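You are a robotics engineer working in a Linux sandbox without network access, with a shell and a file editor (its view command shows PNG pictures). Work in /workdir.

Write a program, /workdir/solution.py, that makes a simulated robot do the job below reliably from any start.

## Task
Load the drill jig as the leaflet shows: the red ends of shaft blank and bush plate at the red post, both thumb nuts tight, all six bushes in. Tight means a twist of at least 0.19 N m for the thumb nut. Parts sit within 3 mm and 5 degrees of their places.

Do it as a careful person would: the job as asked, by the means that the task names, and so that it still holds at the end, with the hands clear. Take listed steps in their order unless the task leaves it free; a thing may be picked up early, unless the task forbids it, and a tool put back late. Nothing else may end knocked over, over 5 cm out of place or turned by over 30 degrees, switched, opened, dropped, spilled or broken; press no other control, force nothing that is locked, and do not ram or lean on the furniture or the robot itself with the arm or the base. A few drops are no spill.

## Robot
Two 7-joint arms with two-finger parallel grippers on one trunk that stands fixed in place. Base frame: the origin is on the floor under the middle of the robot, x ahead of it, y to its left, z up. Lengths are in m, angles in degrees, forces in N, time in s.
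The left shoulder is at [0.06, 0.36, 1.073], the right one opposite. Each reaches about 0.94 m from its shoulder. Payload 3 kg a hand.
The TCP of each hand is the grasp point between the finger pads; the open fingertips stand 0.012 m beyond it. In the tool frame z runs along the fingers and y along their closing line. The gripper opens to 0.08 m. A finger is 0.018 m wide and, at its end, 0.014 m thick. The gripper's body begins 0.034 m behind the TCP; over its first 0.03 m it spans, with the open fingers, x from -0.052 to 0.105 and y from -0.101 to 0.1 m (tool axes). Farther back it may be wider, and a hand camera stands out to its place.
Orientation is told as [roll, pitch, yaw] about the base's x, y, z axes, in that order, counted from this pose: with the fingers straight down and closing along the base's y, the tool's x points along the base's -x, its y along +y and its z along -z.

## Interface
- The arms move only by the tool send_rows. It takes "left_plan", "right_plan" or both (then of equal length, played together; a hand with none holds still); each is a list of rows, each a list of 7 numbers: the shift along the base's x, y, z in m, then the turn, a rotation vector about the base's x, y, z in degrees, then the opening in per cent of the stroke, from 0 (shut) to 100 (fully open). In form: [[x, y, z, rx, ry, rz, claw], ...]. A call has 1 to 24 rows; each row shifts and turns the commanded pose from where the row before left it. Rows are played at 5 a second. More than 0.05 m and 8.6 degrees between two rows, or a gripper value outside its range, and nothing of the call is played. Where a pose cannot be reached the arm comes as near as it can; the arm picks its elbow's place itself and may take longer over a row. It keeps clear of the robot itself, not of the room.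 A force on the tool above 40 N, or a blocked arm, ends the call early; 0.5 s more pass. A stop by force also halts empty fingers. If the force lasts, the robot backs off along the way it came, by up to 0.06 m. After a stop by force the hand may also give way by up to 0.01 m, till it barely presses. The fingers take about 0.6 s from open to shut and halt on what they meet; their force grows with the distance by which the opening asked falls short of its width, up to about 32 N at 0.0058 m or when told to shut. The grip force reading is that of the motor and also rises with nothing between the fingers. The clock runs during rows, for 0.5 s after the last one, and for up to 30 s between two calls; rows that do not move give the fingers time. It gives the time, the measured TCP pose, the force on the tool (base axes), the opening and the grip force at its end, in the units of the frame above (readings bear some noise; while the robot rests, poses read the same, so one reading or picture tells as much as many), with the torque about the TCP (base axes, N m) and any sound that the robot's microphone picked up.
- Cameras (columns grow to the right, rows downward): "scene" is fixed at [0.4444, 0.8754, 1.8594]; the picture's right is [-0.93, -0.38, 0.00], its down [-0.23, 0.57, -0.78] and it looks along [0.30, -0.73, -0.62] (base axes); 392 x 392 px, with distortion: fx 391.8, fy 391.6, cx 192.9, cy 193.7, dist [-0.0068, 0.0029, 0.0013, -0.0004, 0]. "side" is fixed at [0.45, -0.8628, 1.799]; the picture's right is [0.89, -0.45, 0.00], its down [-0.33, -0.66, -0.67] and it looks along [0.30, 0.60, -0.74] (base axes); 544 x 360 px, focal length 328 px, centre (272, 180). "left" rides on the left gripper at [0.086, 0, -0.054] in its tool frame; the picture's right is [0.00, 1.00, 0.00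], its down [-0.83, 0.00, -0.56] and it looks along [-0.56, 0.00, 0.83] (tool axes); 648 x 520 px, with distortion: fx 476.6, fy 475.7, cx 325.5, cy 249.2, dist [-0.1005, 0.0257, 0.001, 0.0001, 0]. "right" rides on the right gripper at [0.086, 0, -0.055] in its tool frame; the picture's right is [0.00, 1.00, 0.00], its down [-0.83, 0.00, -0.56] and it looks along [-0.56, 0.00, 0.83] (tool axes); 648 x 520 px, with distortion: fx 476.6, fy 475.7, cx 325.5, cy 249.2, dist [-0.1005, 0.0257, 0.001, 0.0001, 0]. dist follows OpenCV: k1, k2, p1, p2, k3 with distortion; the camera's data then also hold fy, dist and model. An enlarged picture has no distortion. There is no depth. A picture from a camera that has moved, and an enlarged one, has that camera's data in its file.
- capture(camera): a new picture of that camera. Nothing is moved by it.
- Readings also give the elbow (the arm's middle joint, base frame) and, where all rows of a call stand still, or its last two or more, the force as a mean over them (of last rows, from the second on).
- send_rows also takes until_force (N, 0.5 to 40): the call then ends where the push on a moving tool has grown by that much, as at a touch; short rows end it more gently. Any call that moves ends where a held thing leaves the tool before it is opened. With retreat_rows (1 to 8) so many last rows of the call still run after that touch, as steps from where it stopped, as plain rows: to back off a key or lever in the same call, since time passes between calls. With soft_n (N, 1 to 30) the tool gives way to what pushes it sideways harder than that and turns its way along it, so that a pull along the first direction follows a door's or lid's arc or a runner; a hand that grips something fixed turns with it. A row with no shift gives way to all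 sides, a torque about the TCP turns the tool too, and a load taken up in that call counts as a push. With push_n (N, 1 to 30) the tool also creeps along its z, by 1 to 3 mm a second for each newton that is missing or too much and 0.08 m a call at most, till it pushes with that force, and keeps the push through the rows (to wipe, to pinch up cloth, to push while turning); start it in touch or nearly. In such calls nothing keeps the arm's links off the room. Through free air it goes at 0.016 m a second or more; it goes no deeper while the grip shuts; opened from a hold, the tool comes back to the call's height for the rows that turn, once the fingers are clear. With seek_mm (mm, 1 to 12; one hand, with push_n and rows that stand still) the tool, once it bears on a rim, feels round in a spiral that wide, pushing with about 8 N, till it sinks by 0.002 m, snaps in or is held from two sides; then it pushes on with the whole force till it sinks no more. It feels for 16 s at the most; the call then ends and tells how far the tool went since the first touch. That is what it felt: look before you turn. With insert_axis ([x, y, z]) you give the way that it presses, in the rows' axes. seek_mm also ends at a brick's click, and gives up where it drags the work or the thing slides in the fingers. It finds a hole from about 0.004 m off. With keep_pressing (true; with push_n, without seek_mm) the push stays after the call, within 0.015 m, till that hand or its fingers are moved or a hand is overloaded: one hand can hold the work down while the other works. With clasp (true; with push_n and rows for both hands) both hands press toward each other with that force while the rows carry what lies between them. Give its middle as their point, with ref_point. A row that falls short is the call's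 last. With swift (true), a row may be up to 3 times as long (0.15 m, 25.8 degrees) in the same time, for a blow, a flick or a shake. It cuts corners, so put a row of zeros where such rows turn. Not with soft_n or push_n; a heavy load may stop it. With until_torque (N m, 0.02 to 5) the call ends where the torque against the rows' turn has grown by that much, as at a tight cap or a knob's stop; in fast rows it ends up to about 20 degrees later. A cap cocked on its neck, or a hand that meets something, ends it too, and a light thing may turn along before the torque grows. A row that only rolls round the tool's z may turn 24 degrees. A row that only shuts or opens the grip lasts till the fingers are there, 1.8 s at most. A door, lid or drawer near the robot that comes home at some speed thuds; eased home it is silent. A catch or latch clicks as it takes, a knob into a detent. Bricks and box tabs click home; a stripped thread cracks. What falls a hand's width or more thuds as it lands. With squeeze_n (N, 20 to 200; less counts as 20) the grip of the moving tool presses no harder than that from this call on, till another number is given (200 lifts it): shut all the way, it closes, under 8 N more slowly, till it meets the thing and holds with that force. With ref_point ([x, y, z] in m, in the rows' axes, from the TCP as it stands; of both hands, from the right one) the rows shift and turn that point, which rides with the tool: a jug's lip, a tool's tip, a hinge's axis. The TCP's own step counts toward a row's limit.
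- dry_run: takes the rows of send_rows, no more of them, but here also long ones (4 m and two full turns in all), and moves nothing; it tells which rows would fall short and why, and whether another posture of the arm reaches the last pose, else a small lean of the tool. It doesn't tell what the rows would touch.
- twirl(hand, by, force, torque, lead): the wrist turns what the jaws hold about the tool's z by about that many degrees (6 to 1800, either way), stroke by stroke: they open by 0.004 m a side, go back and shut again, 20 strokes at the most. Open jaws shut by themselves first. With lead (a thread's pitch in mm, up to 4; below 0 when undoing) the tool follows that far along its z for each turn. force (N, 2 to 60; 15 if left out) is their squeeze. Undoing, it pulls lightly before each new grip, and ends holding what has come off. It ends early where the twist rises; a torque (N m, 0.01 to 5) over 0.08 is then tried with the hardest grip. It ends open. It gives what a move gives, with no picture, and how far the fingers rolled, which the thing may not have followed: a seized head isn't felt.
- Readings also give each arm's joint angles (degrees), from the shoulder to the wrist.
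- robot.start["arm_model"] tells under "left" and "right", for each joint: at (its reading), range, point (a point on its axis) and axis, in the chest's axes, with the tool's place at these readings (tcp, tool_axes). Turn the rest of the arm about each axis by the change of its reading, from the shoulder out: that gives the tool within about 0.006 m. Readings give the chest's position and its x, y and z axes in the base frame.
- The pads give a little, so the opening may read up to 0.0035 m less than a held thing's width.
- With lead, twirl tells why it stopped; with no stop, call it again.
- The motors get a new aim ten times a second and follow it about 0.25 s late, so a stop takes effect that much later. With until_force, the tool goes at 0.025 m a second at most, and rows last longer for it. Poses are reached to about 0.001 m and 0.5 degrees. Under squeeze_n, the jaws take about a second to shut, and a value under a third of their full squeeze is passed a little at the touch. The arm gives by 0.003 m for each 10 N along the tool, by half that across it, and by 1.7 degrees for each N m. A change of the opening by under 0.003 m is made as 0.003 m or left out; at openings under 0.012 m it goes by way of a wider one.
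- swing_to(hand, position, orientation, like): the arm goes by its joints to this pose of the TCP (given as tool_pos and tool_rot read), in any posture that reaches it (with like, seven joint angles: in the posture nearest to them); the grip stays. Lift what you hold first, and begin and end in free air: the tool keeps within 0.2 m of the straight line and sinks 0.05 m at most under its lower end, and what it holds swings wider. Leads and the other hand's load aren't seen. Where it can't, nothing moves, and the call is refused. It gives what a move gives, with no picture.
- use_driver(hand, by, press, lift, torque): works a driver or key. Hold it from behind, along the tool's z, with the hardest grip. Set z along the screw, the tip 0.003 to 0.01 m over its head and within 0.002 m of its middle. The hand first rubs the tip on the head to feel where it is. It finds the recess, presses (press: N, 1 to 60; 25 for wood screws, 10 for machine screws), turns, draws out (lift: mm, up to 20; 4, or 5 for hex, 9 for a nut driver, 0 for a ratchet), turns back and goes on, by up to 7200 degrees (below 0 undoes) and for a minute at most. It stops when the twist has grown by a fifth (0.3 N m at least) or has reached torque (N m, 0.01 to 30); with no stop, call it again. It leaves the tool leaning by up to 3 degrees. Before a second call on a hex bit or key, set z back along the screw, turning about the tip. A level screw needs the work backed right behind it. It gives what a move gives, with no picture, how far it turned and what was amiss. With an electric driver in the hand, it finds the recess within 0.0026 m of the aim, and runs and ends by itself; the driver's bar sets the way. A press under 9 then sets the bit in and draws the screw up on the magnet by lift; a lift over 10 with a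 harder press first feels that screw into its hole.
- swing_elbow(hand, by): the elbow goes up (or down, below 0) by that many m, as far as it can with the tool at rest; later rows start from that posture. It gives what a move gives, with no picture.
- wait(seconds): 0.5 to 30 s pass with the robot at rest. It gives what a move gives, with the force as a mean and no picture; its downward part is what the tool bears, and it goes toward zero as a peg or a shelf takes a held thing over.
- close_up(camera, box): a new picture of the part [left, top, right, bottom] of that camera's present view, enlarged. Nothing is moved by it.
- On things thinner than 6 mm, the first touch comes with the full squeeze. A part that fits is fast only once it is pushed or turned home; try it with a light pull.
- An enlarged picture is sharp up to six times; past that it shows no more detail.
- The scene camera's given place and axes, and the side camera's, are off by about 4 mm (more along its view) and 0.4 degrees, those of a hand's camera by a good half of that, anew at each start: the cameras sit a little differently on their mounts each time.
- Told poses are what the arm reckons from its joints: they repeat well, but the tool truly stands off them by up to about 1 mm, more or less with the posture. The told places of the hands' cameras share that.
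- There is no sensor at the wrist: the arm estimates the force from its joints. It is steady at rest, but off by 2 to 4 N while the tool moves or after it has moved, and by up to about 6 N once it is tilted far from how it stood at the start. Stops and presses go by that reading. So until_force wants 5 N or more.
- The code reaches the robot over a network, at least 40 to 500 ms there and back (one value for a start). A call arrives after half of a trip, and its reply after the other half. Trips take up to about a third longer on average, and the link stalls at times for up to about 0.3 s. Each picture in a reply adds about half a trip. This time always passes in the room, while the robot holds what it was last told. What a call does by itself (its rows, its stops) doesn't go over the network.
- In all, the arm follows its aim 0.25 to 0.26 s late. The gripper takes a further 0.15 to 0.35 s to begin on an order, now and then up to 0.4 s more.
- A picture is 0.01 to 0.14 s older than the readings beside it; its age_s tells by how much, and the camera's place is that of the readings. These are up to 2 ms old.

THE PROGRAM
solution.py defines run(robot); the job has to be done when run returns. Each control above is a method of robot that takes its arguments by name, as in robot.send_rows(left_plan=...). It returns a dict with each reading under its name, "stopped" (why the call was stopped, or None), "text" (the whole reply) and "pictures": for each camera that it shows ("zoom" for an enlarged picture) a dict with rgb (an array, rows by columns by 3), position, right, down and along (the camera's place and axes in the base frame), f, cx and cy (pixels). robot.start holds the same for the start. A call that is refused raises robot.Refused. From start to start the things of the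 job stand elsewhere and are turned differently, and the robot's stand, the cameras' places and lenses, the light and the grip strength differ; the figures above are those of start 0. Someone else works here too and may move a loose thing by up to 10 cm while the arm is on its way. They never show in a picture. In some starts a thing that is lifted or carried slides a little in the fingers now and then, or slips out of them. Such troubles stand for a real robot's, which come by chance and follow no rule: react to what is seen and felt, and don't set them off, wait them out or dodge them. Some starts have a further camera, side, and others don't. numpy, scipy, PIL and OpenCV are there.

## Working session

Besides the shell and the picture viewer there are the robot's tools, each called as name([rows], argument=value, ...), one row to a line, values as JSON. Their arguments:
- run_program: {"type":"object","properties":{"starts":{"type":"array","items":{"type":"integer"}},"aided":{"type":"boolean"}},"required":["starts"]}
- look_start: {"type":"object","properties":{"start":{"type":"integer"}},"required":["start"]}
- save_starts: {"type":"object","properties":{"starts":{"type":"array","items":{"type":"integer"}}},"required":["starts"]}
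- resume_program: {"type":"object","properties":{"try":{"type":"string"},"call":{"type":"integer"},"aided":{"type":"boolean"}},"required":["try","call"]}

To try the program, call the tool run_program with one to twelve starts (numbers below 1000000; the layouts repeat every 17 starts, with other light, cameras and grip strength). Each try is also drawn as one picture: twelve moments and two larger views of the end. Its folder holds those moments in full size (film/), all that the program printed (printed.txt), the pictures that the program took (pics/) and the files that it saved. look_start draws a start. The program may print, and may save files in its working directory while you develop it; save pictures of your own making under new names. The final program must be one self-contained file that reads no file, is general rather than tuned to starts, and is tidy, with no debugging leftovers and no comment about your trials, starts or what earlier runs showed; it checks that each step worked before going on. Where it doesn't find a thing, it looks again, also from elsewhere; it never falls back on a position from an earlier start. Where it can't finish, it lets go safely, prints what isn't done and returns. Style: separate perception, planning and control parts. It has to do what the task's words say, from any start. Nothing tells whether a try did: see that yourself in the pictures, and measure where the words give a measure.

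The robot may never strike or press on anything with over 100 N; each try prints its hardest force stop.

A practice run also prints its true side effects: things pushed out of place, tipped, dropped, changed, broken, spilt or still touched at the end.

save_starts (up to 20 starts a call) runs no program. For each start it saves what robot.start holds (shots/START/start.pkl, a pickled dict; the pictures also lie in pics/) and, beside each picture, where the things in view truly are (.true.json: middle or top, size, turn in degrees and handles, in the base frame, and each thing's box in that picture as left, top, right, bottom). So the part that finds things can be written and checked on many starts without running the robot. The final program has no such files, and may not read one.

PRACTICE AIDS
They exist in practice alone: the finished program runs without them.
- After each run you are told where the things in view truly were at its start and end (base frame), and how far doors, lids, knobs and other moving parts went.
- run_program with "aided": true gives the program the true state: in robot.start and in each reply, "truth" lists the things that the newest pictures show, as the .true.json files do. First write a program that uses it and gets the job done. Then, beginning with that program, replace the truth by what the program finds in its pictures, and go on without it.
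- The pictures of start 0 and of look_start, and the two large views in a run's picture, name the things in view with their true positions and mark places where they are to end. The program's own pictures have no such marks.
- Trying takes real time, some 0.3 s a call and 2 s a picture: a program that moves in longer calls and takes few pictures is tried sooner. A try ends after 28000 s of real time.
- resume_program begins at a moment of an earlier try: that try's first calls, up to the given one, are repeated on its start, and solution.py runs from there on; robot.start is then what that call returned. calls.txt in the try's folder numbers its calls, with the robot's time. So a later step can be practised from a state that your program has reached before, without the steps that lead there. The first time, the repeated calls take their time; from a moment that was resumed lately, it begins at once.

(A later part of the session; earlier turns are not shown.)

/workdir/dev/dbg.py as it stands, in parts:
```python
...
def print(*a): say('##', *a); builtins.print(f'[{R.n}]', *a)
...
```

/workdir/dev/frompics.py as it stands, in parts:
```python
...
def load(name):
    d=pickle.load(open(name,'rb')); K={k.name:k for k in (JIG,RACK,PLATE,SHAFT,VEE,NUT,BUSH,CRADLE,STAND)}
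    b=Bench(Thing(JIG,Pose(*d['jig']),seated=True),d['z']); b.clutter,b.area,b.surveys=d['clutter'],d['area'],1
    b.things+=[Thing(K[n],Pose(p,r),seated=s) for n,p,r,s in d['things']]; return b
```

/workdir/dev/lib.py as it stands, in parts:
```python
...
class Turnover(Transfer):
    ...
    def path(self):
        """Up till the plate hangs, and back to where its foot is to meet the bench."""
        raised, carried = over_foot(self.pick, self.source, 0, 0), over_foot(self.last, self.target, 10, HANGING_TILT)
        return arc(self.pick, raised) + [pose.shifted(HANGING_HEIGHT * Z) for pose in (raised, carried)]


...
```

View /workdir/runs/047_start81/film.png

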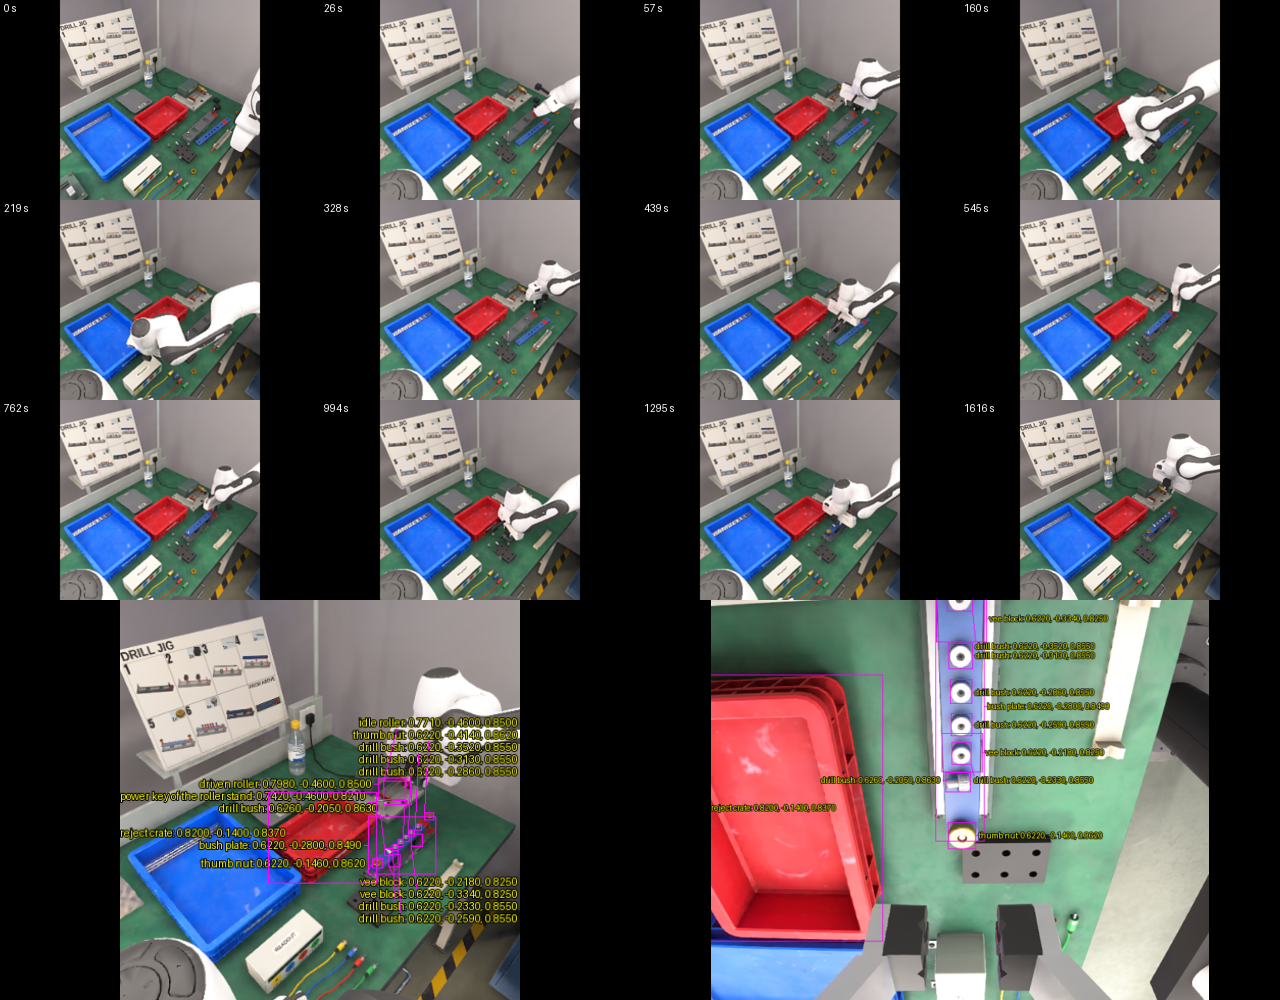

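```bash
cd /workdir; grep -n "def is_seated" -A45 src/40_bench.py; grep -n "def look_round" -A30 src/*.py; cut -c1-210 runs/047_start81/calls.txt | sed -n 330,420p; ls runs/047_start81/pics/*.png | tail -60 | xargs -n1 basename | tr '\n' ' '
```

```text
228:def is_seated(thing, views, seat, bench):
229-    """Whether the views show the thing well within the tolerance of this seat."""
230-    fit = fit_thing(thing.kind, views, seat, FINE_MM, (0.6, 0.6, 1.5, 1, 1, 1), bench.hidden_by_others(thing))
231-    near = norm(fit.middle - seat(thing.kind.middle)) < 2 * MM and angle_apart(fit.pose, seat) < 3
232-    return near and fit.support > 0.42
233-
234-
src/70_hand.py:48:    def look_round(self, kind, pose, room=12 * MM):
src/70_hand.py-49-        """A view of a thing that should be about here."""
src/70_hand.py-50-        size = kind.size + room
src/70_hand.py-51-        return self.look(pose(kind.middle) + size * np.vstack([np.eye(3), -np.eye(3)]) if size < 0.1 else None)
src/70_hand.py-52-
src/70_hand.py-53-    def skin(self):
src/70_hand.py-54-        """Points on the hand and its load, in the tool's axes."""
src/70_hand.py-55-        skins = [HAND_BODY, finger_skin(self.arm.gap), finger_skin(self.arm.opening)]
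src/70_hand.py-56-        if self.load:
src/70_hand.py-57-            skins.append(self.load.hold(self.load.thing.kind.skin[::5]))
src/70_hand.py-58-        return np.vstack(skins)
src/70_hand.py-59-
src/70_hand.py-60-    def height_to_travel(self, goal):
src/70_hand.py-61-        if self.bench is None:
src/70_hand.py-62-            return 0.0
src/70_hand.py-63-        path = self.arm.reach.between(self.arm.aim, goal, np.linspace(0, 1, 50))
src/70_hand.py-64-        return self.planner(self.load and self.load.thing).safe_height(path, self.skin())
src/70_hand.py-65-
src/70_hand.py-66-    def travel(self, goal):
src/70_hand.py-67-        """Go to a pose in free air, up and over whatever stands between."""
src/70_hand.py-68-        arm = self.arm
src/70_hand.py-69-        for tries in range(4):
src/70_hand.py-70-            height = self.height_to_travel(goal)
src/70_hand.py-71-            legs = [pose.shifted((height - pose.pos[2]) * Z) for pose in (arm.aim, goal) if pose.pos[2] < height]
src/70_hand.py-72-            if arm.aim.pos[2] < height <= goal.pos[2] or goal.pos[2] >= height:
src/70_hand.py-73-                legs = legs[:1]
src/70_hand.py-74-            arrived = arm.move(*legs, goal, speed=0.12 if self.load else 0.2)
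src/70_hand.py-75-            self.check_load()
src/70_hand.py-76-            if not arrived:
src/70_hand.py-77-                raise Setback("the hand met something on its way")
src/70_hand.py-78-            if arm.is_at(goal):
330 1134.2 s close_up
331 1166.7 s send_rows
332 1167.0 s close_up
333 1169.8 s send_rows
334 1171.1 s send_rows
335 1172.3 s send_rows
336 1173.5 s send_rows
337 1174.8 s send_rows
338 1177.7 s send_rows
339 1178.1 s close_up
340 1180.1 s send_rows
341 1182.2 s send_rows
342 1185.9 s send_rows
343 1189.5 s send_rows
344 1192.8 s send_rows
345 1194.5 s send_rows
346 1196.7 s send_rows
347 1202.3 s send_rows
348 1202.7 s close_up
349 1205.5 s send_rows
350 1205.8 s close_up
351 1215.5 s send_rows
352 1216.0 s close_up
353 1218.9 s send_rows
354 1220.1 s send_rows
355 1221.3 s send_rows
356 1222.6 s send_rows
357 1223.9 s send_rows
358 1226.8 s send_rows
359 1227.2 s close_up
360 1229.2 s send_rows
361 1231.3 s send_rows
362 1235.0 s send_rows
363 1238.5 s send_rows
364 1238.9 s capture
365 1241.0 s send_rows
366 1242.3 s send_rows
367 1243.6 s send_rows
368 1244.8 s send_rows
369 1246.1 s send_rows
370 1248.1 s send_rows
371 1255.1 s send_rows
372 1256.9 s send_rows
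373 1259.1 s send_rows
374 1259.5 s close_up
375 1262.4 s swing_elbow
376 1268.7 s send_rows
377 1269.0 s close_up
378 1271.9 s send_rows
379 1273.2 s send_rows
380 1274.5 s send_rows
381 1275.7 s send_rows
382 1277.1 s send_rows
383 1279.9 s send_rows
384 1280.3 s close_up
385 1282.7 s send_rows
386 1284.8 s send_rows
387 1288.8 s send_rows
388 1289.1 s capture
389 1291.2 s send_rows
390 1292.6 s send_rows
391 1293.8 s send_rows
392 1295.2 s send_rows
393 1296.5 s send_rows
394 1298.6 s send_rows
395 1304.0 s send_rows
396 1305.6 s send_rows
397 1307.9 s send_rows
398 1308.3 s close_up
399 1310.2 s swing_elbow
400 1314.7 s send_rows
401 1315.2 s close_up
402 1318.0 s send_rows
403 1319.4 s send_rows
404 1320.6 s send_rows
405 1321.8 s send_rows
406 1323.2 s send_rows
407 1326.0 s send_rows
408 1326.4 s close_up
409 1328.5 s send_rows
410 1330.5 s send_rows
411 1335.3 s send_rows
412 1335.7 s capture
413 1337.8 s send_rows
414 1339.2 s send_rows
415 1340.6 s send_rows
416 1342.0 s send_rows
417 1343.2 s send_rows
418 1346.3 s send_rows
419 1348.7 s send_rows
420 1351.0 s send_rows
124_zoom.png 128_zoom.png 135_zoom.png 141_right.png 149_zoom.png 152_right.png 158_right.png 163_right.png 171_right.png 175_right.png 183_right.png 187_right.png 198_right.png 206_right.png 209_zoom.png 216_zoom.png 220_right.png 289_zoom.png 291_zoom.png 298_zoom.png 303_right.png 370_zoom.png 373_zoom.png 380_zoom.png 389_zoom.png 391_zoom.png 393_zoom.png 400_zoom.png 406_right.png 416_zoom.png 419_zoom.png 426_zoom.png 430_right.png 441_zoom.png 444_zoom.png 451_zoom.png 455_right.png 464_zoom.png 467_zoom.png 474_zoom.png 482_zoom.png 484_zoom.png 486_zoom.png 493_zoom.png 497_right.png 506_zoom.png 509_zoom.png 516_zoom.png 524_zoom.png 526_zoom.png 530_zoom.png 533_zoom.png 536_zoom.png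 547_zoom.png 552_right.png 561_zoom.png 563_zoom.png 571_zoom.png 575_right.png 584_zoom.png 
```

```bash
cd /workdir; python3 - <<'E'
import glob,cv2,numpy as np,os
fs=sorted(glob.glob('runs/047_start81/pics/*.png'))[-54:]
tiles=[]
for f in fs:
    im=cv2.imread(f); im=cv2.resize(im,(210,170)); cv2.putText(im,os.path.basename(f)[:-4],(3,14),0,0.5,(0,255,255),1); tiles.append(im)
rows=[np.hstack(tiles[i:i+9]) for i in range(0,54,9)]
cv2.imwrite('dev/m81.png',np.vstack(rows))
E
```

```text
(no output)
```

View /workdir/dev/m81.png

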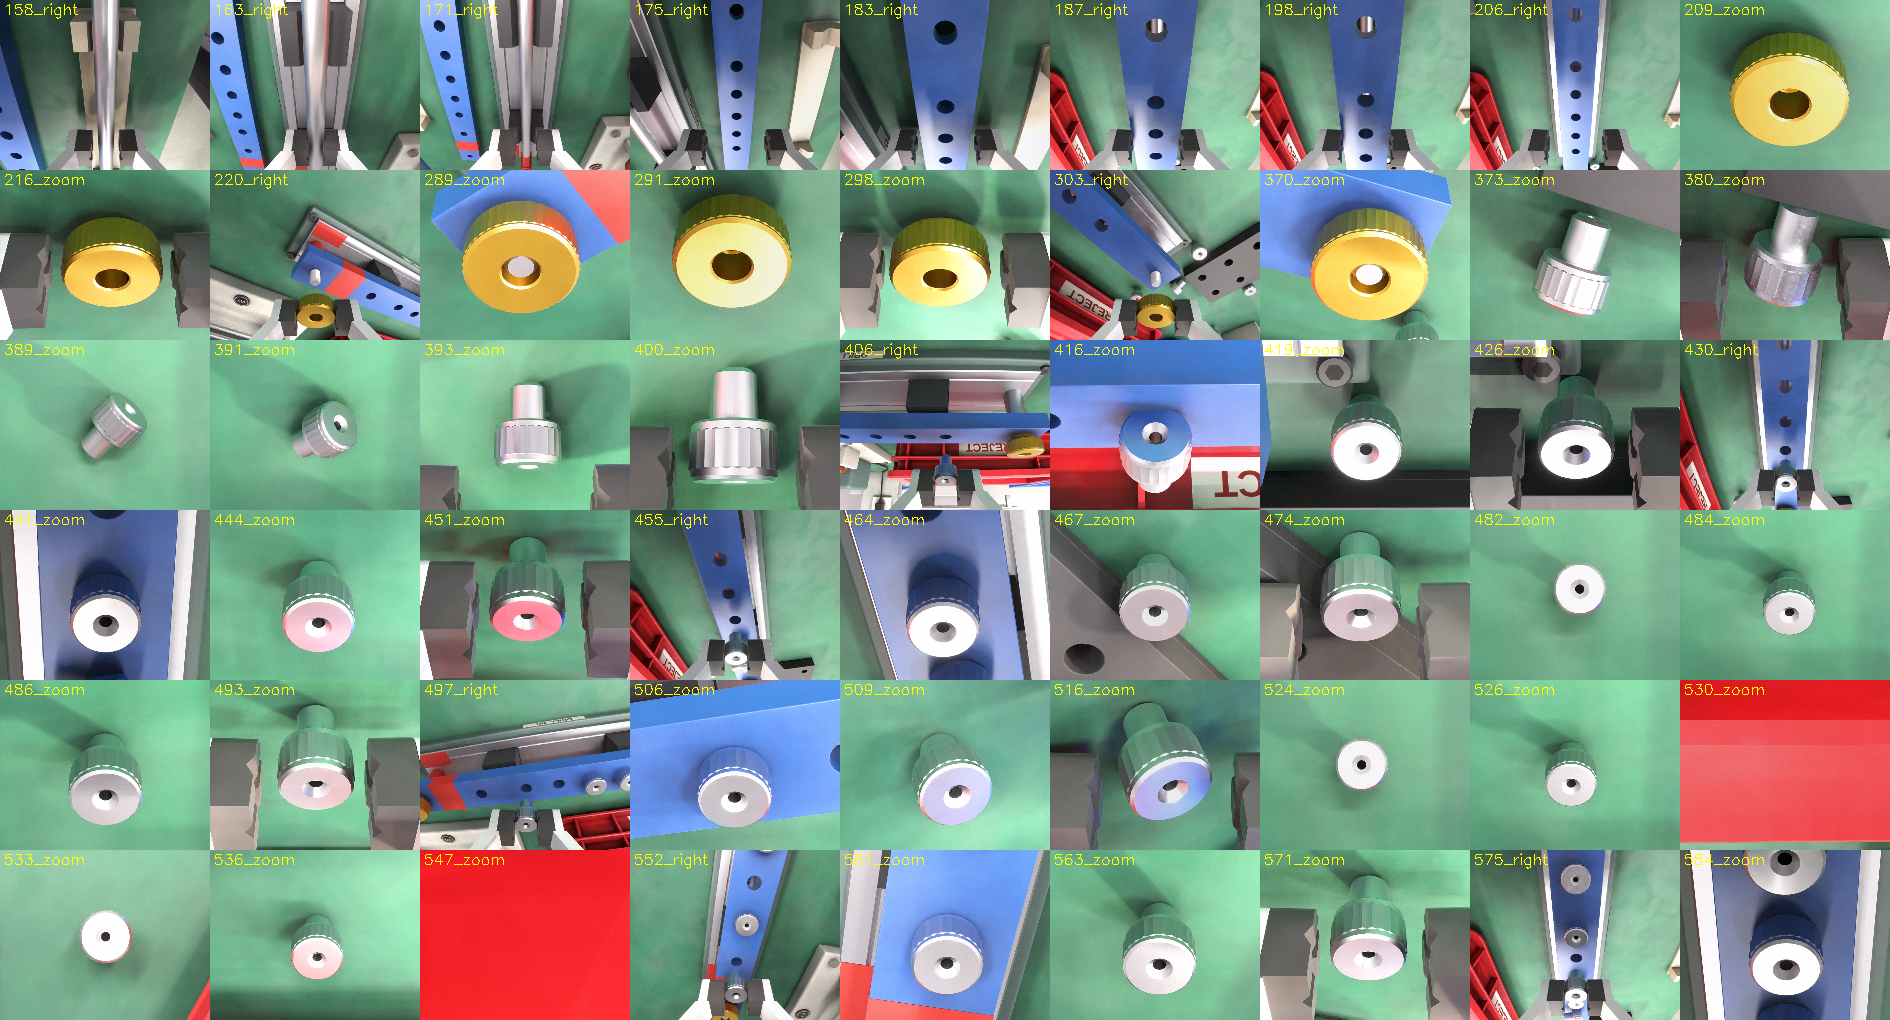

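```bash
cd /workdir; python3 - <<'E'
import cv2,numpy as np,json
d='runs/047_start81/pics/'
ims=[cv2.resize(cv2.imread(d+n+'.png'),(648,520)) for n in ('400_zoom','406_right','416_zoom','430_right','497_right','575_right')]
cv2.imwrite('dev/m81b.png',np.vstack([np.hstack(ims[:3]),np.hstack(ims[3:])]))
for n in ('406_right','416_zoom'): print(json.load(open(d+n+'.json')))
E
cat src/70_hand.py | sed -n 78,330p; cat dev/frompics.py
```

```text
{'position': [0.5158, -0.2054, 0.8988], 'right': [-0.0008, 1.0, -0.0009], 'down': [0.4312, 0.0011, 0.9022], 'along': [0.9022, 0.0003, -0.4312], 'f': 476.6, 'cx': 325.5, 'cy': 249.2, 'fy': 475.7, 'dist': [-0.1005, 0.0257, 0.001, 0.0001, 0], 'model': 'radial', 'age_s': 0.038}
{'position': [0.5131, -0.2094, 0.9152], 'right': [-0.0052, 0.9999, 0.0097], 'down': [0.3712, -0.007, 0.9285], 'along': [0.9286, 0.0084, -0.3711], 'f': 1644.7, 'cx': 287.0, 'cy': 374.3, 'age_s': 0.051}
            if arm.is_at(goal):
                return
            if tries == 0 and not arm.is_at(goal, 10 * MM, 5):
                arm.start_afresh()
        raise Setback("the arm can't reach there")

    def go_to_see(self, point, yaw, tilt, distance):
        """Bring the camera to bear on a point; False if that can't be done."""
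        poses = self.arm.reach.poses_to_see(self.camera, point, yaw, tilt, distance)
        planner, skin = self.bench and self.planner(), self.skin()
        pose = next((pose for pose in poses if planner is None or planner.is_in_free_air(pose, skin)), None)
        try:
            if pose:
                self.travel(pose)
        except Setback:
            return False
        return bool(pose)

    def rise(self, height=HOVER):
        self.arm.move(self.arm.aim.shifted(height * Z), speed=0.06)
        self.check_load()

    def views_of(self, kind, pose):
        """Close views of a thing, from above and aslant."""
        if kind in SMALL_KINDS:
            spots = [(kind.middle, 34), (kind.middle, 0)]
        else:
            spots = [(kind.middle + 0.08 * X, 25), (kind.middle - 0.08 * X, 5)]
        return [self.look_round(kind, pose, 16 * MM)
                for point, tilt in spots if self.go_to_see(pose(point), 0, tilt, 0.2)]

    # ---- taking

    def find_again(self, thing, transfer):
        """Hover over a thing and measure it from there. Gives its pose and the views of it."""
        kind, hidden = thing.kind, self.bench.hidden_by_others(thing)
        hover = transfer.pick.shifted(HOVER * transfer.way_up)
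        self.travel(hover)
        for look in (lambda: [self.look_round(kind, transfer.source)], lambda: self.views_of(kind, transfer.source)):
            views = look()
            seen = fit_thing(kind, views, transfer.source, slack=(3, 3, 0.4, 0, 0, 4), hidden=hidden)
            if seen.support > LEAST_SUPPORT:
                break
        else:
            raise Setback(f"the {kind.name} is no longer there")
        thing.pose = seen.pose
        shift = seen.middle - transfer.source(kind.middle)
        if norm(shift[:2]) > 3 * MM or angle_apart(seen.pose, transfer.source) > 6:
            raise Setback(f"the {kind.name} has shifted")
        if not self.arm.is_at(hover):
            self.travel(hover)
        return views

    def take(self, thing, transfer):
        """Grip a thing as planned, and lift it."""
        arm, kind, grip = self.arm, thing.kind, transfer.grip
        arm.opening = grip.gap(transfer.room)
        views = self.find_again(thing, transfer)
        pick = thing.pose @ grip.tool
        near = pick.shifted(24 * MM * transfer.way_up)
        if arm.feel_down(near, TOUCH_FORCE) and arm.settle_at(near):
            arm.feel_down(pick, TOUCH_FORCE)
        if arm.pose.pos[2] > pick.pos[2] + 1.5 * MM:
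            raise Setback(f"the hand met something over the {kind.name}")
        views.append(self.look_round(kind, thing.pose))
        seen = fit_thing(kind, views, thing.pose, FINE_MM, (1.5, 1.5, 1, 0, 0, 2), self.bench.hidden_by_others(thing))
        arm.set_gap(0.0)
        if not grip.least_gap < arm.gap < grip.width + 2.5 * MM:
            arm.set_gap(grip.gap(transfer.room))
            raise Setback(f"the fingers didn't close on the {kind.name}")
        self.load = Load(thing, transfer, between_pads(arm.pose.inverse() @ seen.pose, grip, kind), arm.gap)
        self.rise(30 * MM)

    def check_load(self):
        load = self.load
        if load and self.arm.gap < load.transfer.grip.least_gap:
            load.thing.pose, self.load = self.arm.pose @ load.hold, None
            raise Setback(f"the {load.thing.kind.name} slipped out of the fingers")

    def check_hold(self, view):
        """Correct the load's pose in the hand by what the view shows."""
        load = self.load
        hold = fit_held(load.thing.kind, view, load.hold)
        if hold is None:
            raise Setback(f"the {load.thing.kind.name} has slid too far in the fingers")
        load.hold = hold

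    # ---- setting down

    def let_go(self):
        load, self.load = self.load, None
        load.thing.pose = self.arm.pose @ load.hold
        self.arm.set_gap(load.transfer.grip.gap(ROOM_TO_LET_GO))

    def set_down(self, target):
        """Stand the load on the bench and leave it."""
        thing, goal = self.load.thing, target @ self.load.hold.inverse()
        self.travel(goal.shifted(20 * MM * Z))
        self.arm.feel_down(goal.shifted(-0.5 * MM * Z), 6.0, 0.012)
        self.check_load()
        self.let_go()
        thing.pose = target
        self.rise()

    def follow(self, poses):
        for pose in poses:
            self.arm.move(pose, speed=0.08)
            self.check_load()

    def turn_over(self, turnover):
        """Raise the held plate till it hangs from a light grip, and lay it down on its other face."""
        arm, plate = self.arm, self.load.thing
        arm.limit_squeeze(LIGHT_SQUEEZE)
        try:
            self.follow(turnover.path)
            arm.feel_down(arm.aim.shifted(-2.2 * HANGING_HEIGHT * Z), 6.0, 0.01)
            self.follow(arc(turnover.last, arm.pose)[-2::-1])
            arm.feel_down(turnover.last, 6.0, 0.012)
        finally:
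            arm.limit_squeeze(FULL_SQUEEZE)
        self.let_go()
        plate.pose = turnover.target
        self.rise()

    def slide(self, slide):
        """Draw the plate aside with the fingertips."""
        arm = self.arm
        arm.opening = 0.0
        self.travel(slide.pick.shifted(20 * MM * Z))
        if arm.feel_down(slide.pick.shifted(-6 * MM * Z), 6.0, 0.01):
            raise Setback("the fingertips didn't meet the bush plate")
        arm.wipe(28 * MM * slide.way, 8)
        self.rise()

    def insert(self, step):
        """Bring the load into its seat, and keep hold of it. Gives the seat's pose as seen from there."""
        arm, load = self.arm, self.load
        target, short = load.transfer.target, load.transfer.short
        near_enough = min(3 * MM, (step.entry - short) / 2)
        for _ in range(3):
            over = (target @ load.hold.inverse()).shifted((step.entry + 15 * MM) * Z)
            if arm.is_at(over, 20 * MM, 10):
                arm.move(over, speed=0.05)
            else:
                self.travel(over)
            self.check_load()
            view = self.look()
            self.check_hold(view)
            seen_target = self.bench.correction(view) @ target
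            goal = (seen_target @ load.hold.inverse()).shifted(short * Z)
            if self.planner(load.thing).touches(goal, load.gap):
                raise Setback(f"the {step.kind.name} can't go in as it is held")
            arm.settle_at(goal.shifted((step.entry - short + 3 * MM) * Z))
            self.check_load()
            arm.feel_down(goal.shifted(-1.5 * MM * Z), min(step.push, 12), 0.01)
            if arm.pose.pos[2] > goal.pos[2] + 1.5 * MM:
                self.check_load()
                arm.seek_hole(step.push)
            self.check_load()
            if arm.pose.pos[2] < goal.pos[2] + near_enough:
                return seen_target
            self.rise(max(over.pos[2] - arm.pose.pos[2], 0))
        raise Setback(f"the {step.kind.name} doesn't go in")

    def screw_down(self, seat):
        """Run the held nut down its stud and tighten it; leaves the fingers open round it.

        Where the wrist feels the nut stop, the hardest grip twists it on.
        The nut counts as tight once it then takes the full torque without turning.
        """
        arm, load, self.load = self.arm, self.load, None
        load.thing.pose, open_gap, twisted = seat, load.transfer.grip.gap(5 * MM), False
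        strength = arm.grip_force
        torque = float(np.clip(TORQUE_PER_GRIP * strength, *NUT_TORQUES))
        for _ in range(12):
            rolled = arm.twirl(1500, torque, THREAD_PITCH)
            tight = twisted and rolled is not None and rolled < 45
            if tight or arm.gap < NUT_RADIUS * 2:
                break
            if rolled is not None:
                self.tighten(seat, open_gap, 2 if twisted else math.ceil((AMPLE_GRIP / strength) ** 2))
                twisted = True
            self.stand_round(seat, arm.reach.angles(arm.pose)[0], 6 * MM)
        arm.set_gap(open_gap)
        return tight

    def tighten(self, seat, open_gap, strokes):
        """Twist a nut that is down, each time till the fingers slip on it."""
        for _ in range(strokes):
            self.stand_round(seat, self.arm.reach.middle_yaw(self.arm.pose) + NUT_STROKE / 2, 3.5 * MM)
            self.arm.twist(-NUT_STROKE)
            self.arm.set_gap(open_gap)

    def stand_round(self, seat, yaw, clearance):
        """Centre the open fingers on a stud, with their tips that far over the nut's seat."""
        self.arm.settle_at(Pose(seat.pos + (clearance + FINGER_REACH) * Z, hand_rot(yaw)), 0.5 * MM, 0.4)


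import sys,json,glob,time,pickle
import lib
from lib import *
np.set_printoptions(precision=1,suppress=True,linewidth=170)
class Pics:
    def __init__(s,d):
        s.d=d; s.files=sorted((f for f in glob.glob(d+'/pics/*.png') if '/000_' not in f),key=lambda f:int(f.split('/')[-1].split('_')[0]))
        s.nums=[int(f.split('/')[-1].split('_')[0]) for f in s.files]
        p=s.pic(s.nums[0]); cam=Pose(p['position'],Camera.axes(p)); s.told=Pose([0.086,0,-0.055],FINGERS_DOWN.T@cam.rot)
        s.camera=Camera(p,cam@s.told.inverse())
    def pic(s,n):
        f=s.files[s.nums.index(n)]; p=json.load(open(f[:-3]+'json')); p['rgb']=cv2.imread(f)[:,:,::-1].copy(); return p
    def view(s,n,gap=0.08):
        p=s.pic(n); return View(p,s.camera,(Pose(p['position'],Camera.axes(p))@s.told.inverse()).pos,gap)
    def views(s,a,b): return [s.view(n) for n in s.nums if a<=n<=b]
def ths(t): return 'None' if t is None else f'{t.kind.name} {t.middle*1000} {Rotation.from_matrix(t.pose.rot).as_euler("ZYX",degrees=True)} s{t.support:.2f}'
def first(P,a=7,b=39):
    grid = Grid((0.3, -0.7), (1.0, 0.2), 3 * MM)
    rough=match_pattern(JIG,[P.view(P.nums[1])],grid,BENCH_HEIGHT,1)[0][0]
    views=P.views(a,b); bench=locate_jig(views,rough); bench.remap(views)
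    for kind in (SHAFT,PLATE):
        for c in bench.candidates(kind,views):
            t0=time.time(); t=bench.recognise(c,views); print(ths(t),'%.0fs'%(time.time()-t0))
            if t: bench.add(t); break
    bench.surveys=1
    return bench
def seat(bench,kinds):
    bench.things=[t for t in bench.things if t.kind not in kinds]
    for st in STEPS:
        if st.kind in kinds: bench.things+=[Thing(st.kind,bench.jig.pose@s,seated=True) for s in st.seats]
REACH=Reach(np.array([0.06,-0.36,1.073]))
def bycall(P):
    calls=[int(l.split()[0]) for l in open(P.d+'/calls.txt') if l.split()[-1] in('capture','close_up')]
    assert len(calls)==len(P.nums),(len(calls),len(P.nums)); P.nums=calls; return P
def show(bench,t,name):
    h=bench.heights(without=t); img=cv2.applyColorMap(np.clip(h/0.076*255,0,255).astype(np.uint8),cv2.COLORMAP_JET); o=bench.outline([t],0); img[o&~ndimage.binary_erosion(o)]=255
    cv2.imwrite(name,cv2.resize(img[::-1,::-1],None,fx=2,fy=2,interpolation=cv2.INTER_NEAREST))
def save(bench,name):
    pickle.dump(dict(jig=(bench.jig.pose.pos,bench.jig.pose.rot),z=bench.z,clutter=bench.clutter,area=bench.area,things=[(t.kind.name,t.pose.pos,t.pose.rot,t.seated) for t in bench.things if t is not bench.jig]),open(name,'wb'))
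def load(name):
    d=pickle.load(open(name,'rb')); K={k.name:k for k in (JIG,RACK,PLATE,SHAFT,VEE,NUT,BUSH,CRADLE,STAND)}
    b=Bench(Thing(JIG,Pose(*d['jig']),seated=True),d['z']); b.clutter,b.area,b.surveys=d['clutter'],d['area'],1
    b.things+=[Thing(K[n],Pose(p,r),seated=s) for n,p,r,s in d['things']]; return b
```

View /workdir/dev/m81b.png

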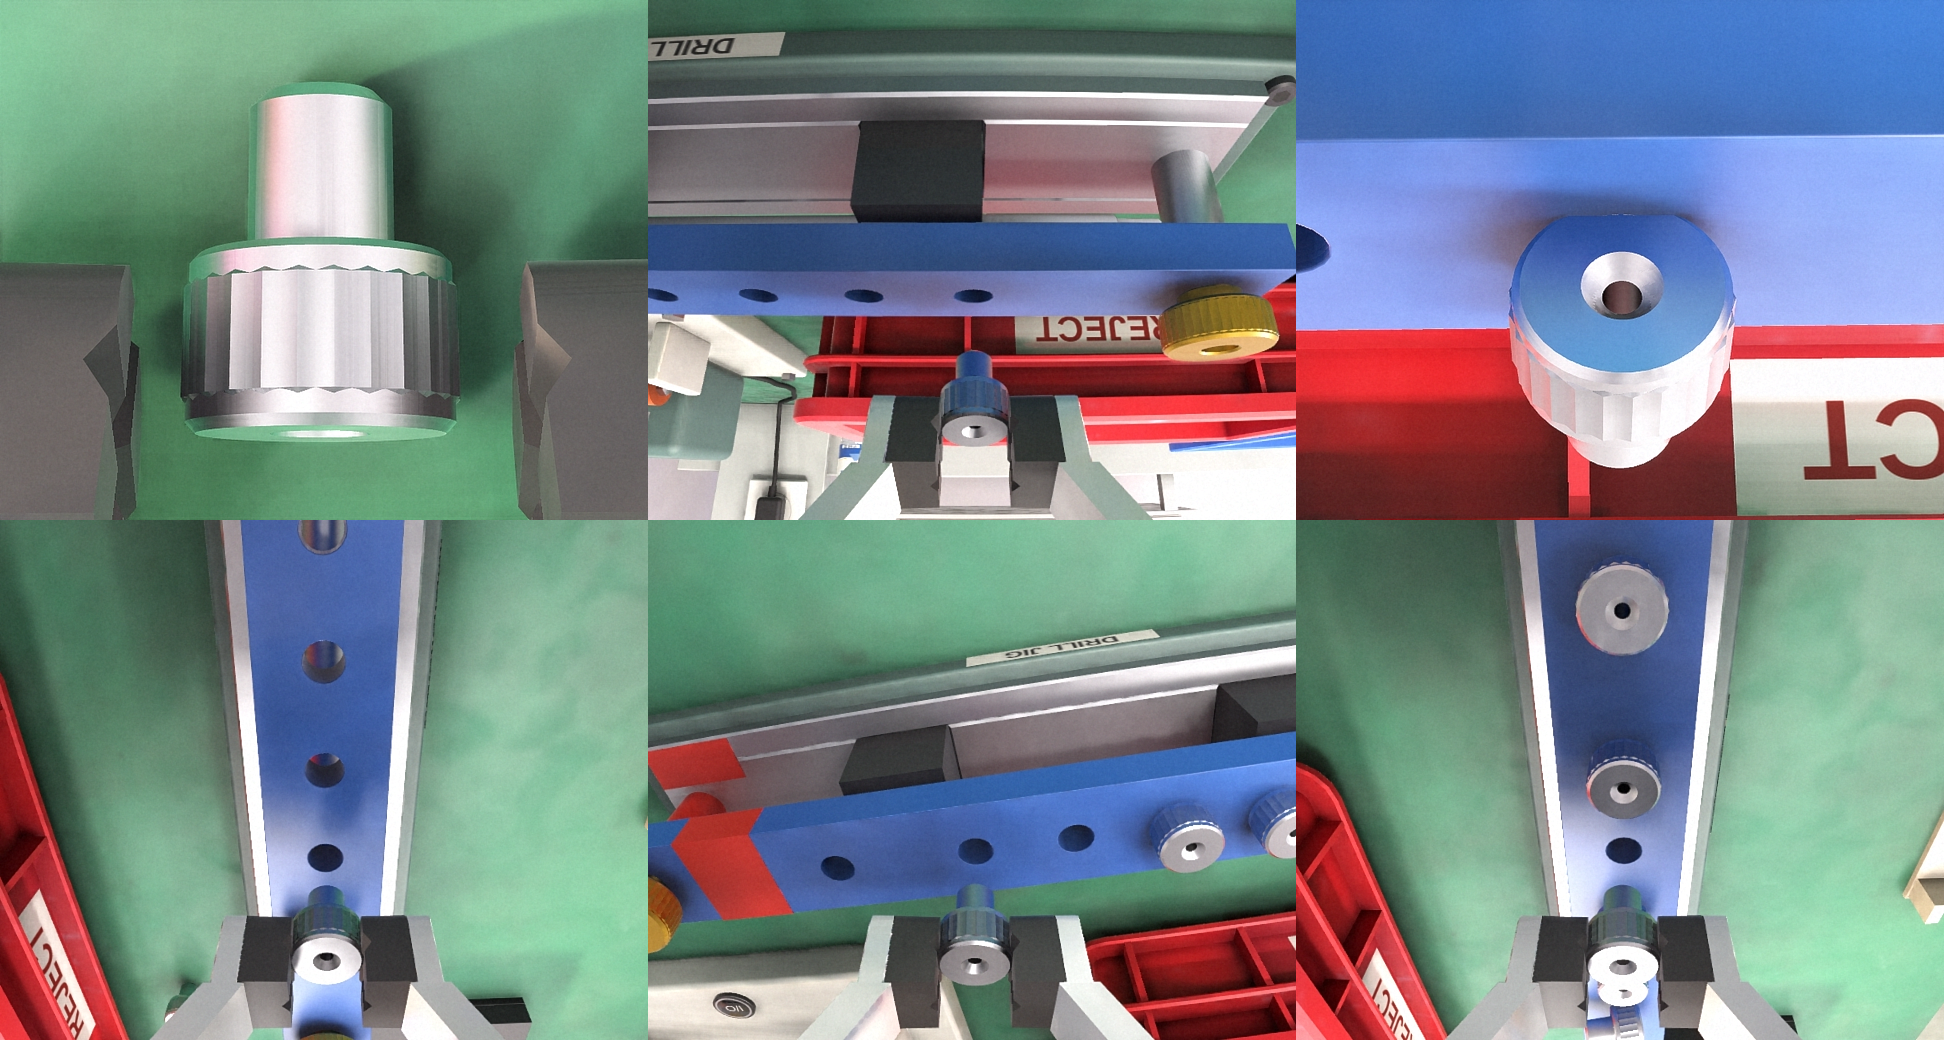

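```bash
cd /workdir; grep -n "def fit_held" -B2 -A40 src/*.py | cut -d- -f3- | cut -c1-200; grep -n "def between_pads" -A25 src/*.py | cut -c1-200; sed -n 1,227p src/40_bench.py; grep -n "def fit_thing" -A50 src/*.py | cut -c1-200; nproc
```

```text
src/30_survey.py:239:def fit_held(kind, view, hold):
    """A held thing's pose in the tool's axes, if it is near this one; it may have slid or swivelled on the pads."""
    tool, fits = view.tool, []
    slack = 1, 0.3, 1.5, 0.3, 3, 0.3
    for drop, swivel in ((0, 0), (3, 0), (0, 7), (0, -7), (3, 7), (3, -7), (6, 0)):
        start = (tool @ Pose(0 * Z, turn(Y, swivel)) @ hold).shifted(-drop * MM * Z)
        body = Body(kind.edges, start, slack, tool.rot, hold.local(6 * MM * Z))
        fit_bodies([view], [body], FINE_MM)
        fits.append((body.support - 0.1 * bool(fits), tool.inverse() @ body.pose))
        if fits[0][0] > 0.8:
            break
    support, pose = max(fits, key=lambda fit: fit[0])
    return pose if support > LEAST_HELD_SUPPORT else None


def resting_poses(kind, rest, place):
    """The poses, one for each distinct heading, of a thing that rests like this on that place."""
    rot, height = rest
    if kind.spins is ANY_SPIN and abs(rot[2, 2]) > 0.99:
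        yaws = [0]
    else:
        yaws = range(0, 180 if abs(rot[2, 2]) > 0.99 else 360, 30)
    rots = [turn(Z, yaw) @ rot for yaw in yaws]
    return [Pose(place + height * Z - rot @ kind.middle, rot) for rot in rots]
src/50_plan.py:529:def between_pads(hold, grip, kind):
src/50_plan.py-530-    """A thing's pose in the tool's axes once the pads have centred it and turned it to lie flat on them."""
src/50_plan.py-531-    if not grip.firm:
src/50_plan.py-532-        return hold.shifted(-hold(kind.middle) * Y)
src/50_plan.py-533-    touch = grip.tool(8 * MM * Z)
src/50_plan.py-534-    rot = shortest_turn(hold.rot @ grip.tool.axis(1), Y) @ hold.rot
src/50_plan.py-535-    return Pose(hold(touch) * [1, 0, 1] - rot @ touch, rot)
src/50_plan.py-536-
src/50_plan.py-537-
src/50_plan.py-538-def are_alike(a, b):
src/50_plan.py-539-    return norm(a.pos - b.pos) < 8 * MM and angle_apart(a, b) < 25
src/50_plan.py-540-
src/50_plan.py-541-


class Bench:
    """What stands on the bench: the things that are known by shape, and the heights of all else."""

    def __init__(self, jig, z):
        self.jig, self.z = jig, z
        self.grid = Grid(jig.middle - [0.28, 0.44, 0], jig.middle + [0.24, 0.5, 0])
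        self.things, self.surveys = [jig], 0
        self.clutter = np.zeros(self.grid.shape, np.float32)
        self.area = np.ones(self.grid.shape, bool)

    def heights_of(self, things):
        heights = np.zeros(self.grid.shape, np.float32)
        for thing in things:
            points = thing.pose(thing.kind.skin)
            np.maximum.at(heights, self.grid.cells_of(points), points[:, 2] - self.z)
        return heights

    def heights(self, without=None):
        return np.maximum(self.clutter, self.heights_of(t for t in self.things if t is not without))

    def outline(self, things, margin):
        return grown(self.heights_of(things), margin) > 0

    def loose(self, kind):
        return [thing for thing in self.things if thing.kind is kind and not thing.seated]

    def add(self, thing):
        """Know a thing by its shape from now on, and no longer as clutter."""
        self.things.append(thing)
        self.clutter[self.outline([thing], 6 * MM)] = 0
        lone = ndimage.grey_opening(self.clutter, size=(5, 5))
        np.copyto(self.clutter, lone, where=self.outline([thing], 14 * MM))
        on_cradle = thing.kind is SHAFT and abs(thing.middle[2] - self.z - SHAFT.rests[0][1]) < 3 * MM
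        if on_cradle and not self.loose(CRADLE):
            self.add(Thing(CRADLE, Pose([*thing.middle[:2], self.z], thing.pose.rot)))

    def remap(self, views):
        """Take in the views of a survey: the heights, the roller stand and the rack."""
        heights, area = carve_heights(views, self.grid, self.z)
        if self.surveys:
            self.clutter = np.minimum(self.clutter, heights)
        else:
            self.clutter, self.area, self.things = heights, area, []
            self.add(self.jig)
            for pose, _ in match_pattern(STAND, views, self.grid, self.z, 1):
                self.add(Thing(STAND, pose))
        for pose, _ in match_pattern(RACK, views, self.grid, self.z, 1):
            self.things = [thing for thing in self.things if thing.kind is not RACK]
            self.add(fit_thing(RACK, views, pose))

    def floor_under(self, place):
        """The height of the bench, or of the flat thing that lies on it, at a place."""
        floors = self.heights_of(thing for thing in self.things if thing.kind in (JIG, RACK, STAND, PLATE))
        return self.z + floors[self.grid.cells_of(place)]

    def fallen(self, thing):
        """The thing on the floor right under where it was."""
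        height = self.floor_under(thing.middle) + thing.kind.rests[0][1]
        return Thing(thing.kind, thing.pose.shifted(min(height - thing.middle[2], 0) * Z))

    def hidden_by_others(self, thing=None):
        """A test of which points the other known things hide from an eye."""
        tops = self.z + self.heights_of(other for other in self.things if other is not thing)

        def hidden(eye, points):
            rays = points[:, None] + unit(eye - points)[:, None] * np.arange(2, 90, 2)[:, None] * MM
            return np.any(tops[self.grid.cells_of(rays)] > rays[..., 2], axis=1)
        return hidden

    def candidates(self, kind, views):
        """The unexplained places that look like this kind of thing: as it usually lies, then any other way."""
        stand = grown(self.heights_of(thing for thing in self.things if thing.kind is STAND), 8 * MM)
        tall = np.maximum(ndimage.grey_opening(self.clutter, size=(15, 15)), stand) > 50 * MM
        taken = tall | self.outline([thing for thing in self.things if thing.kind is not RACK], 3 * MM)
        on_bench = ndimage.binary_dilation(self.area, iterations=4)
        for pose, _ in match_pattern(kind, views, self.grid, self.z, 16 if kind is BUSH else 6):
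            cell = self.grid.cells_of(pose.pos)
            if on_bench[cell] and not (taken[cell] and kind in SMALL_KINDS):
                guess = Thing(kind, self.first_guess(kind, pose))
                fits = [] if kind in SMALL_KINDS else self.resting_fits(guess, views)
                yield next(filter(is_sure, fits), guess)
        known = self.heights_of(self.things)
        floors, ceilings = grown(known, 2 * MM) + 1 * MM, grown(known, 14 * MM) + kind.size + 5 * MM
        alike = self.outline([thing for thing in self.things if thing.kind is kind], 0)
        floors[ndimage.binary_dilation(tall | alike, iterations=3) | ~on_bench] = math.inf
        for spot in mark_spots(kind, views, self.grid, self.z, floors, ceilings):
            yield Thing(kind, Pose(spot - LOOKS[kind].mark))

    def first_guess(self, kind, pose):
        rise = kind.rests[0][1] - kind.middle[2]
        in_rack = kind is BUSH and self.floor_under(pose.pos) > self.z + 10 * MM
        return pose.shifted((rise + in_rack * (RACK_HEIGHT - SHANK_LENGTH)) * Z)

    def ways_to_rest(self, thing):
        """Lists of poses that a thing seen roughly here may have, the likelier lists first."""
        kind, place = thing.kind, np.array([*thing.middle[:2], self.z])
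        seats = [self.jig.pose @ seat for step in STEPS if step.kind is kind for seat in step.seats]
        yield [seat for seat in seats if norm((seat(LOOKS[kind].mark) - thing.mark)[:2]) < 20 * MM]
        if kind not in SMALL_KINDS:
            for rot, height in kind.rests:
                rots = [turn(Z, yaw) @ level_axes(thing.pose) @ rot for yaw in ((0,) if rot is UPRIGHT else (0, 180))]
                yield [Pose(place + height * Z - rot @ kind.middle, rot) for rot in rots]
            return
        floor = self.floor_under(place)
        if kind is BUSH and floor > self.z + 10 * MM:
            yield [Pose([*place[:2], floor - SHANK_LENGTH])]
        poses = [pose for rest in kind.rests for pose in resting_poses(kind, rest, np.array([*place[:2], floor]))]
        yield [pose for pose in poses if abs(pose.rot[2, 2]) > 0.99]
        yield [pose for pose in poses if abs(pose.rot[2, 2]) <= 0.99]

    def falls(self, thing, draws, count=1000):
        """A stack of poses at random in which a thing with its mark about here lies on or leans against the others."""
        kind = thing.kind
        leans = {VEE: (90, 180), SHAFT: (25, 0), PLATE: (20, 180)}.get(kind, (180, 0))
        rots = Rotation.from_euler("ZYX", draws.uniform(-1, 1, (count, 3)) * [180, *leans], degrees=True).as_matrix()
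        poses = Pose(thing.mark + draws.normal(0, 4.5 * MM, (count, 3)) - rots @ LOOKS[kind].mark, rots)
        points = poses.each(few_points(kind))
        sunk = self.z + self.heights_of(self.things)[self.grid.cells_of(points)] - points[..., 2]
        poses.pos[:, 2] += np.quantile(sunk, 0.97, axis=1)
        return poses

    def ways_to_fall(self, thing, views, draws):
        """Of many falls, those whose colours suit the views best; a bush's plain colour tells nothing."""
        kind, found = thing.kind, []
        stacks, kept, least = (1, 250, 0) if kind in SMALL_KINDS else (20, 80, LOOKS[kind].least_share)
        for _ in range(stacks):
            poses = self.falls(thing, draws)
            found += zip(colour_share(kind, poses, views) * (kind is not BUSH), poses)
        return [pose for share, pose in sorted(found, key=lambda fall: -fall[0])[:kept] if share >= least]

    def credit(self, fit, views):
        """A fit's support, less something if it is sunk into the bench, hangs in the air or hides its mark.

        It has none if the colours are wrong, or if it is inside a known thing or is that thing over again.
        """
        kind, points = fit.kind, fit.pose(fit.kind.skin)
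        depths = self.z + self.heights_of(self.things)[self.grid.cells_of(points)] - points[:, 2]
        sunk, hanging = (self.z - points[:, 2].min()) / MM, -depths.max() / MM
        if (any(norm(other.middle - fit.middle) < 12 * MM for other in self.things if other.kind is kind)
                or sunk > 3 or (depths > 2 * MM).mean() > 0.35
                or colour_share(kind, fit.pose[None], views)[0] < LOOKS[kind].least_share):
            return 0.0
        unmarked = kind is PLATE and fit.pose.rot[2, 2] < 0.5
        return fit.support - 0.05 * np.clip(max(sunk, hanging) - 1.2, 0, 2.5) - 0.12 * unmarked

    def fits_of(self, kind, poses, views, **options):
        hidden = self.hidden_by_others()
        fits = [fit_thing(kind, views, pose, hidden=hidden, **options) for pose in poses]
        fits = [Thing(kind, fit.pose, self.credit(fit, views) * min(share_in_sight(fit, views, hidden) / 0.6, 1))
                for fit in fits if fit.support > 0.2]
        return [fit for fit in fits if fit.support > 0.2]

    def resting_fits(self, thing, views):
        """Fits of the ways to rest, as far as they have to be tried; the best first."""
        fits = []
        for poses in self.ways_to_rest(thing):
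            fits += self.fits_of(thing.kind, poses, views)
            if any(map(is_sure, fits)):
                break
        return sorted(fits, key=support_of, reverse=True)

    def tumbled_fits(self, thing, views):
        """Fits that are free to lean any way: from many poses at random, then from more round the best."""
        kind, draws = thing.kind, np.random.default_rng(self.surveys)
        slack = np.array({SHAFT: (5, 5, 5, 0, 3, 3), PLATE: (5, 5, 5, 15, 3, 3)}.get(kind, (5, 5, 5, 15, 15, 15)))
        poses, fits = self.ways_to_fall(thing, views, draws), []
        for reaches_mm in ((7, 5, 3, *FINE_MM), COARSE_MM, FINE_MM):
            fits += self.fits_of(kind, poses, views, reaches_mm=reaches_mm, slack=slack)
            fits.sort(key=support_of, reverse=True)
            poses = [nudged(fit.pose, draws.normal(0, 0.5, 6) * in_si(slack), level_axes(fit.pose), fit.middle)
                     for fit in fits[:8] for _ in range(5)]
        return fits

    def recognise(self, thing, views):
        """The best fit to the views of a thing that was seen roughly here, or None if it isn't there."""
        if not views:
            return None
        fits = self.resting_fits(thing, views)
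        if not any(map(is_sure, fits)):
            for tumbled in self.tumbled_fits(thing, views)[:1]:
                fits += self.resting_fits(tumbled, views)
                if all(tumbled.support > fit.support + 0.08 for fit in fits):
                    fits.append(tumbled)
        best = max(fits, key=support_of, default=None)
        return best if best and best.support > LOOKS[thing.kind].least_support else None

    def correction(self, view):
        """The small shift that takes the jig to where this view shows it: the arm errs with its posture."""
        plates = [thing for thing in self.things if thing.kind is PLATE and thing.seated]
        base = plates[0] if plates else self.jig
        hidden = self.hidden_by_others(base) if not plates else None
        seen = fit_thing(base.kind, [view], base.pose, FINE_MM, (0.7, 0.7, 0.5, 0, 0, 0.15), hidden)
        return seen.pose @ base.pose.inverse() if seen.support > 0.3 else Pose(0 * Z)

    def seat_of(self, thing, seats):
        """The seat that a thing has come to lie in, if any. A nut has yet to be tightened."""
        for seat, spin in product(seats, thing.kind.spins if thing.kind is not NUT else ()):
            pose = self.jig.pose @ seat @ Pose(0 * Z, turn(Z, spin))
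            if norm(pose.pos - thing.pose.pos) < 1.5 * MM and angle_between(pose.axis(2), thing.pose.axis(2)) < 3:
                if thing.kind.spins is ANY_SPIN or angle_apart(pose, thing.pose) < 3:
                    return seat
        return None

    def distance_to_jig(self, thing):
        x, y, _ = abs(self.jig.pose.local(thing.middle))
        return math.hypot(max(x - POST_X, 0), y)


def locate_jig(views, rough):
    """Measure the jig and the bench's level, and calibrate the camera on the way. None if that fails."""
    grid = Grid(rough.pos - [0.1, 0.16, 0], rough.pos + [0.06, 0.16, 0])
    z = bench_level(views, grid, rough.pos[2] + np.arange(-24, 25, 3) * MM)
    grid, slack = Grid(rough.pos - [0.26, 0.3, 0], rough.pos + [0.12, 0.3, 0]), (10, 10, 10, 0, 0, 3)
    bodies = [Body(kind.edges, pose, slack)
              for kind in (JIG, PLATE) for pose, _ in match_pattern(kind, views, grid, z, 1)]
    if not bodies or bodies[0].edges is not JIG.edges:
        return None
    jig, guess = bodies[0], bodies[0].pose
    fit_bodies(views, bodies, (6, 5, *COARSE_MM), calibrate=True)
    starts = [jig.pose] + [Pose([*guess.pos[:2], jig.pose.pos[2]], turn(Z, yaw) @ guess.rot) for yaw in (-2, 0, 2)]
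    jig.pose = max((fit_thing(JIG, views, pose) for pose in starts), key=lambda fit: fit.support).pose
    fit_bodies(views, bodies, FINE_MM, calibrate=True)
    return Bench(Thing(JIG, jig.pose, seated=True), jig.pose.pos[2]) if jig.support > 0.4 else None


src/30_survey.py:225:def fit_thing(kind, views, pose, reaches_mm=COARSE_MM, slack=(5, 5, 1, 0, 0, 10), hidden=None):
src/30_survey.py-226-    """The thing at the pose near this one that suits the views best."""
src/30_survey.py-227-    body = Body(kind.edges, pose, slack, level_axes(pose), kind.middle, hidden)
src/30_survey.py-228-    fit_bodies(views, [body], reaches_mm)
src/30_survey.py-229-    return Thing(kind, body.pose, body.support if body.seen >= 12 else math.nan)
src/30_survey.py-230-
src/30_survey.py-231-
src/30_survey.py-232-def share_in_sight(thing, views, hidden):
src/30_survey.py-233-    """How much of what the views could show of a thing's edges isn't hidden by others."""
src/30_survey.py-234-    bodies = [Body(thing.kind.edges, thing.pose, np.zeros(6), hidden=test) for test in (hidden, None)]
src/30_survey.py-235-    in_sight, in_view = (sum(len(body.edges_in(view)[0]) for view in views) for body in bodies)
src/30_survey.py-236-    return in_sight / max(in_view, 1)
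src/30_survey.py-237-
src/30_survey.py-238-
src/30_survey.py-239-def fit_held(kind, view, hold):
src/30_survey.py-240-    """A held thing's pose in the tool's axes, if it is near this one; it may have slid or swivelled on the pads."""
src/30_survey.py-241-    tool, fits = view.tool, []
src/30_survey.py-242-    slack = 1, 0.3, 1.5, 0.3, 3, 0.3
src/30_survey.py-243-    for drop, swivel in ((0, 0), (3, 0), (0, 7), (0, -7), (3, 7), (3, -7), (6, 0)):
src/30_survey.py-244-        start = (tool @ Pose(0 * Z, turn(Y, swivel)) @ hold).shifted(-drop * MM * Z)
src/30_survey.py-245-        body = Body(kind.edges, start, slack, tool.rot, hold.local(6 * MM * Z))
src/30_survey.py-246-        fit_bodies([view], [body], FINE_MM)
src/30_survey.py-247-        fits.append((body.support - 0.1 * bool(fits), tool.inverse() @ body.pose))
src/30_survey.py-248-        if fits[0][0] > 0.8:
src/30_survey.py-249-            break
src/30_survey.py-250-    support, pose = max(fits, key=lambda fit: fit[0])
src/30_survey.py-251-    return pose if support > LEAST_HELD_SUPPORT else None
src/30_survey.py-252-
src/30_survey.py-253-
src/30_survey.py-254-def resting_poses(kind, rest, place):
src/30_survey.py-255-    """The poses, one for each distinct heading, of a thing that rests like this on that place."""
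src/30_survey.py-256-    rot, height = rest
src/30_survey.py-257-    if kind.spins is ANY_SPIN and abs(rot[2, 2]) > 0.99:
src/30_survey.py-258-        yaws = [0]
src/30_survey.py-259-    else:
src/30_survey.py-260-        yaws = range(0, 180 if abs(rot[2, 2]) > 0.99 else 360, 30)
src/30_survey.py-261-    rots = [turn(Z, yaw) @ rot for yaw in yaws]
src/30_survey.py-262-    return [Pose(place + height * Z - rot @ kind.middle, rot) for rot in rots]
2
```

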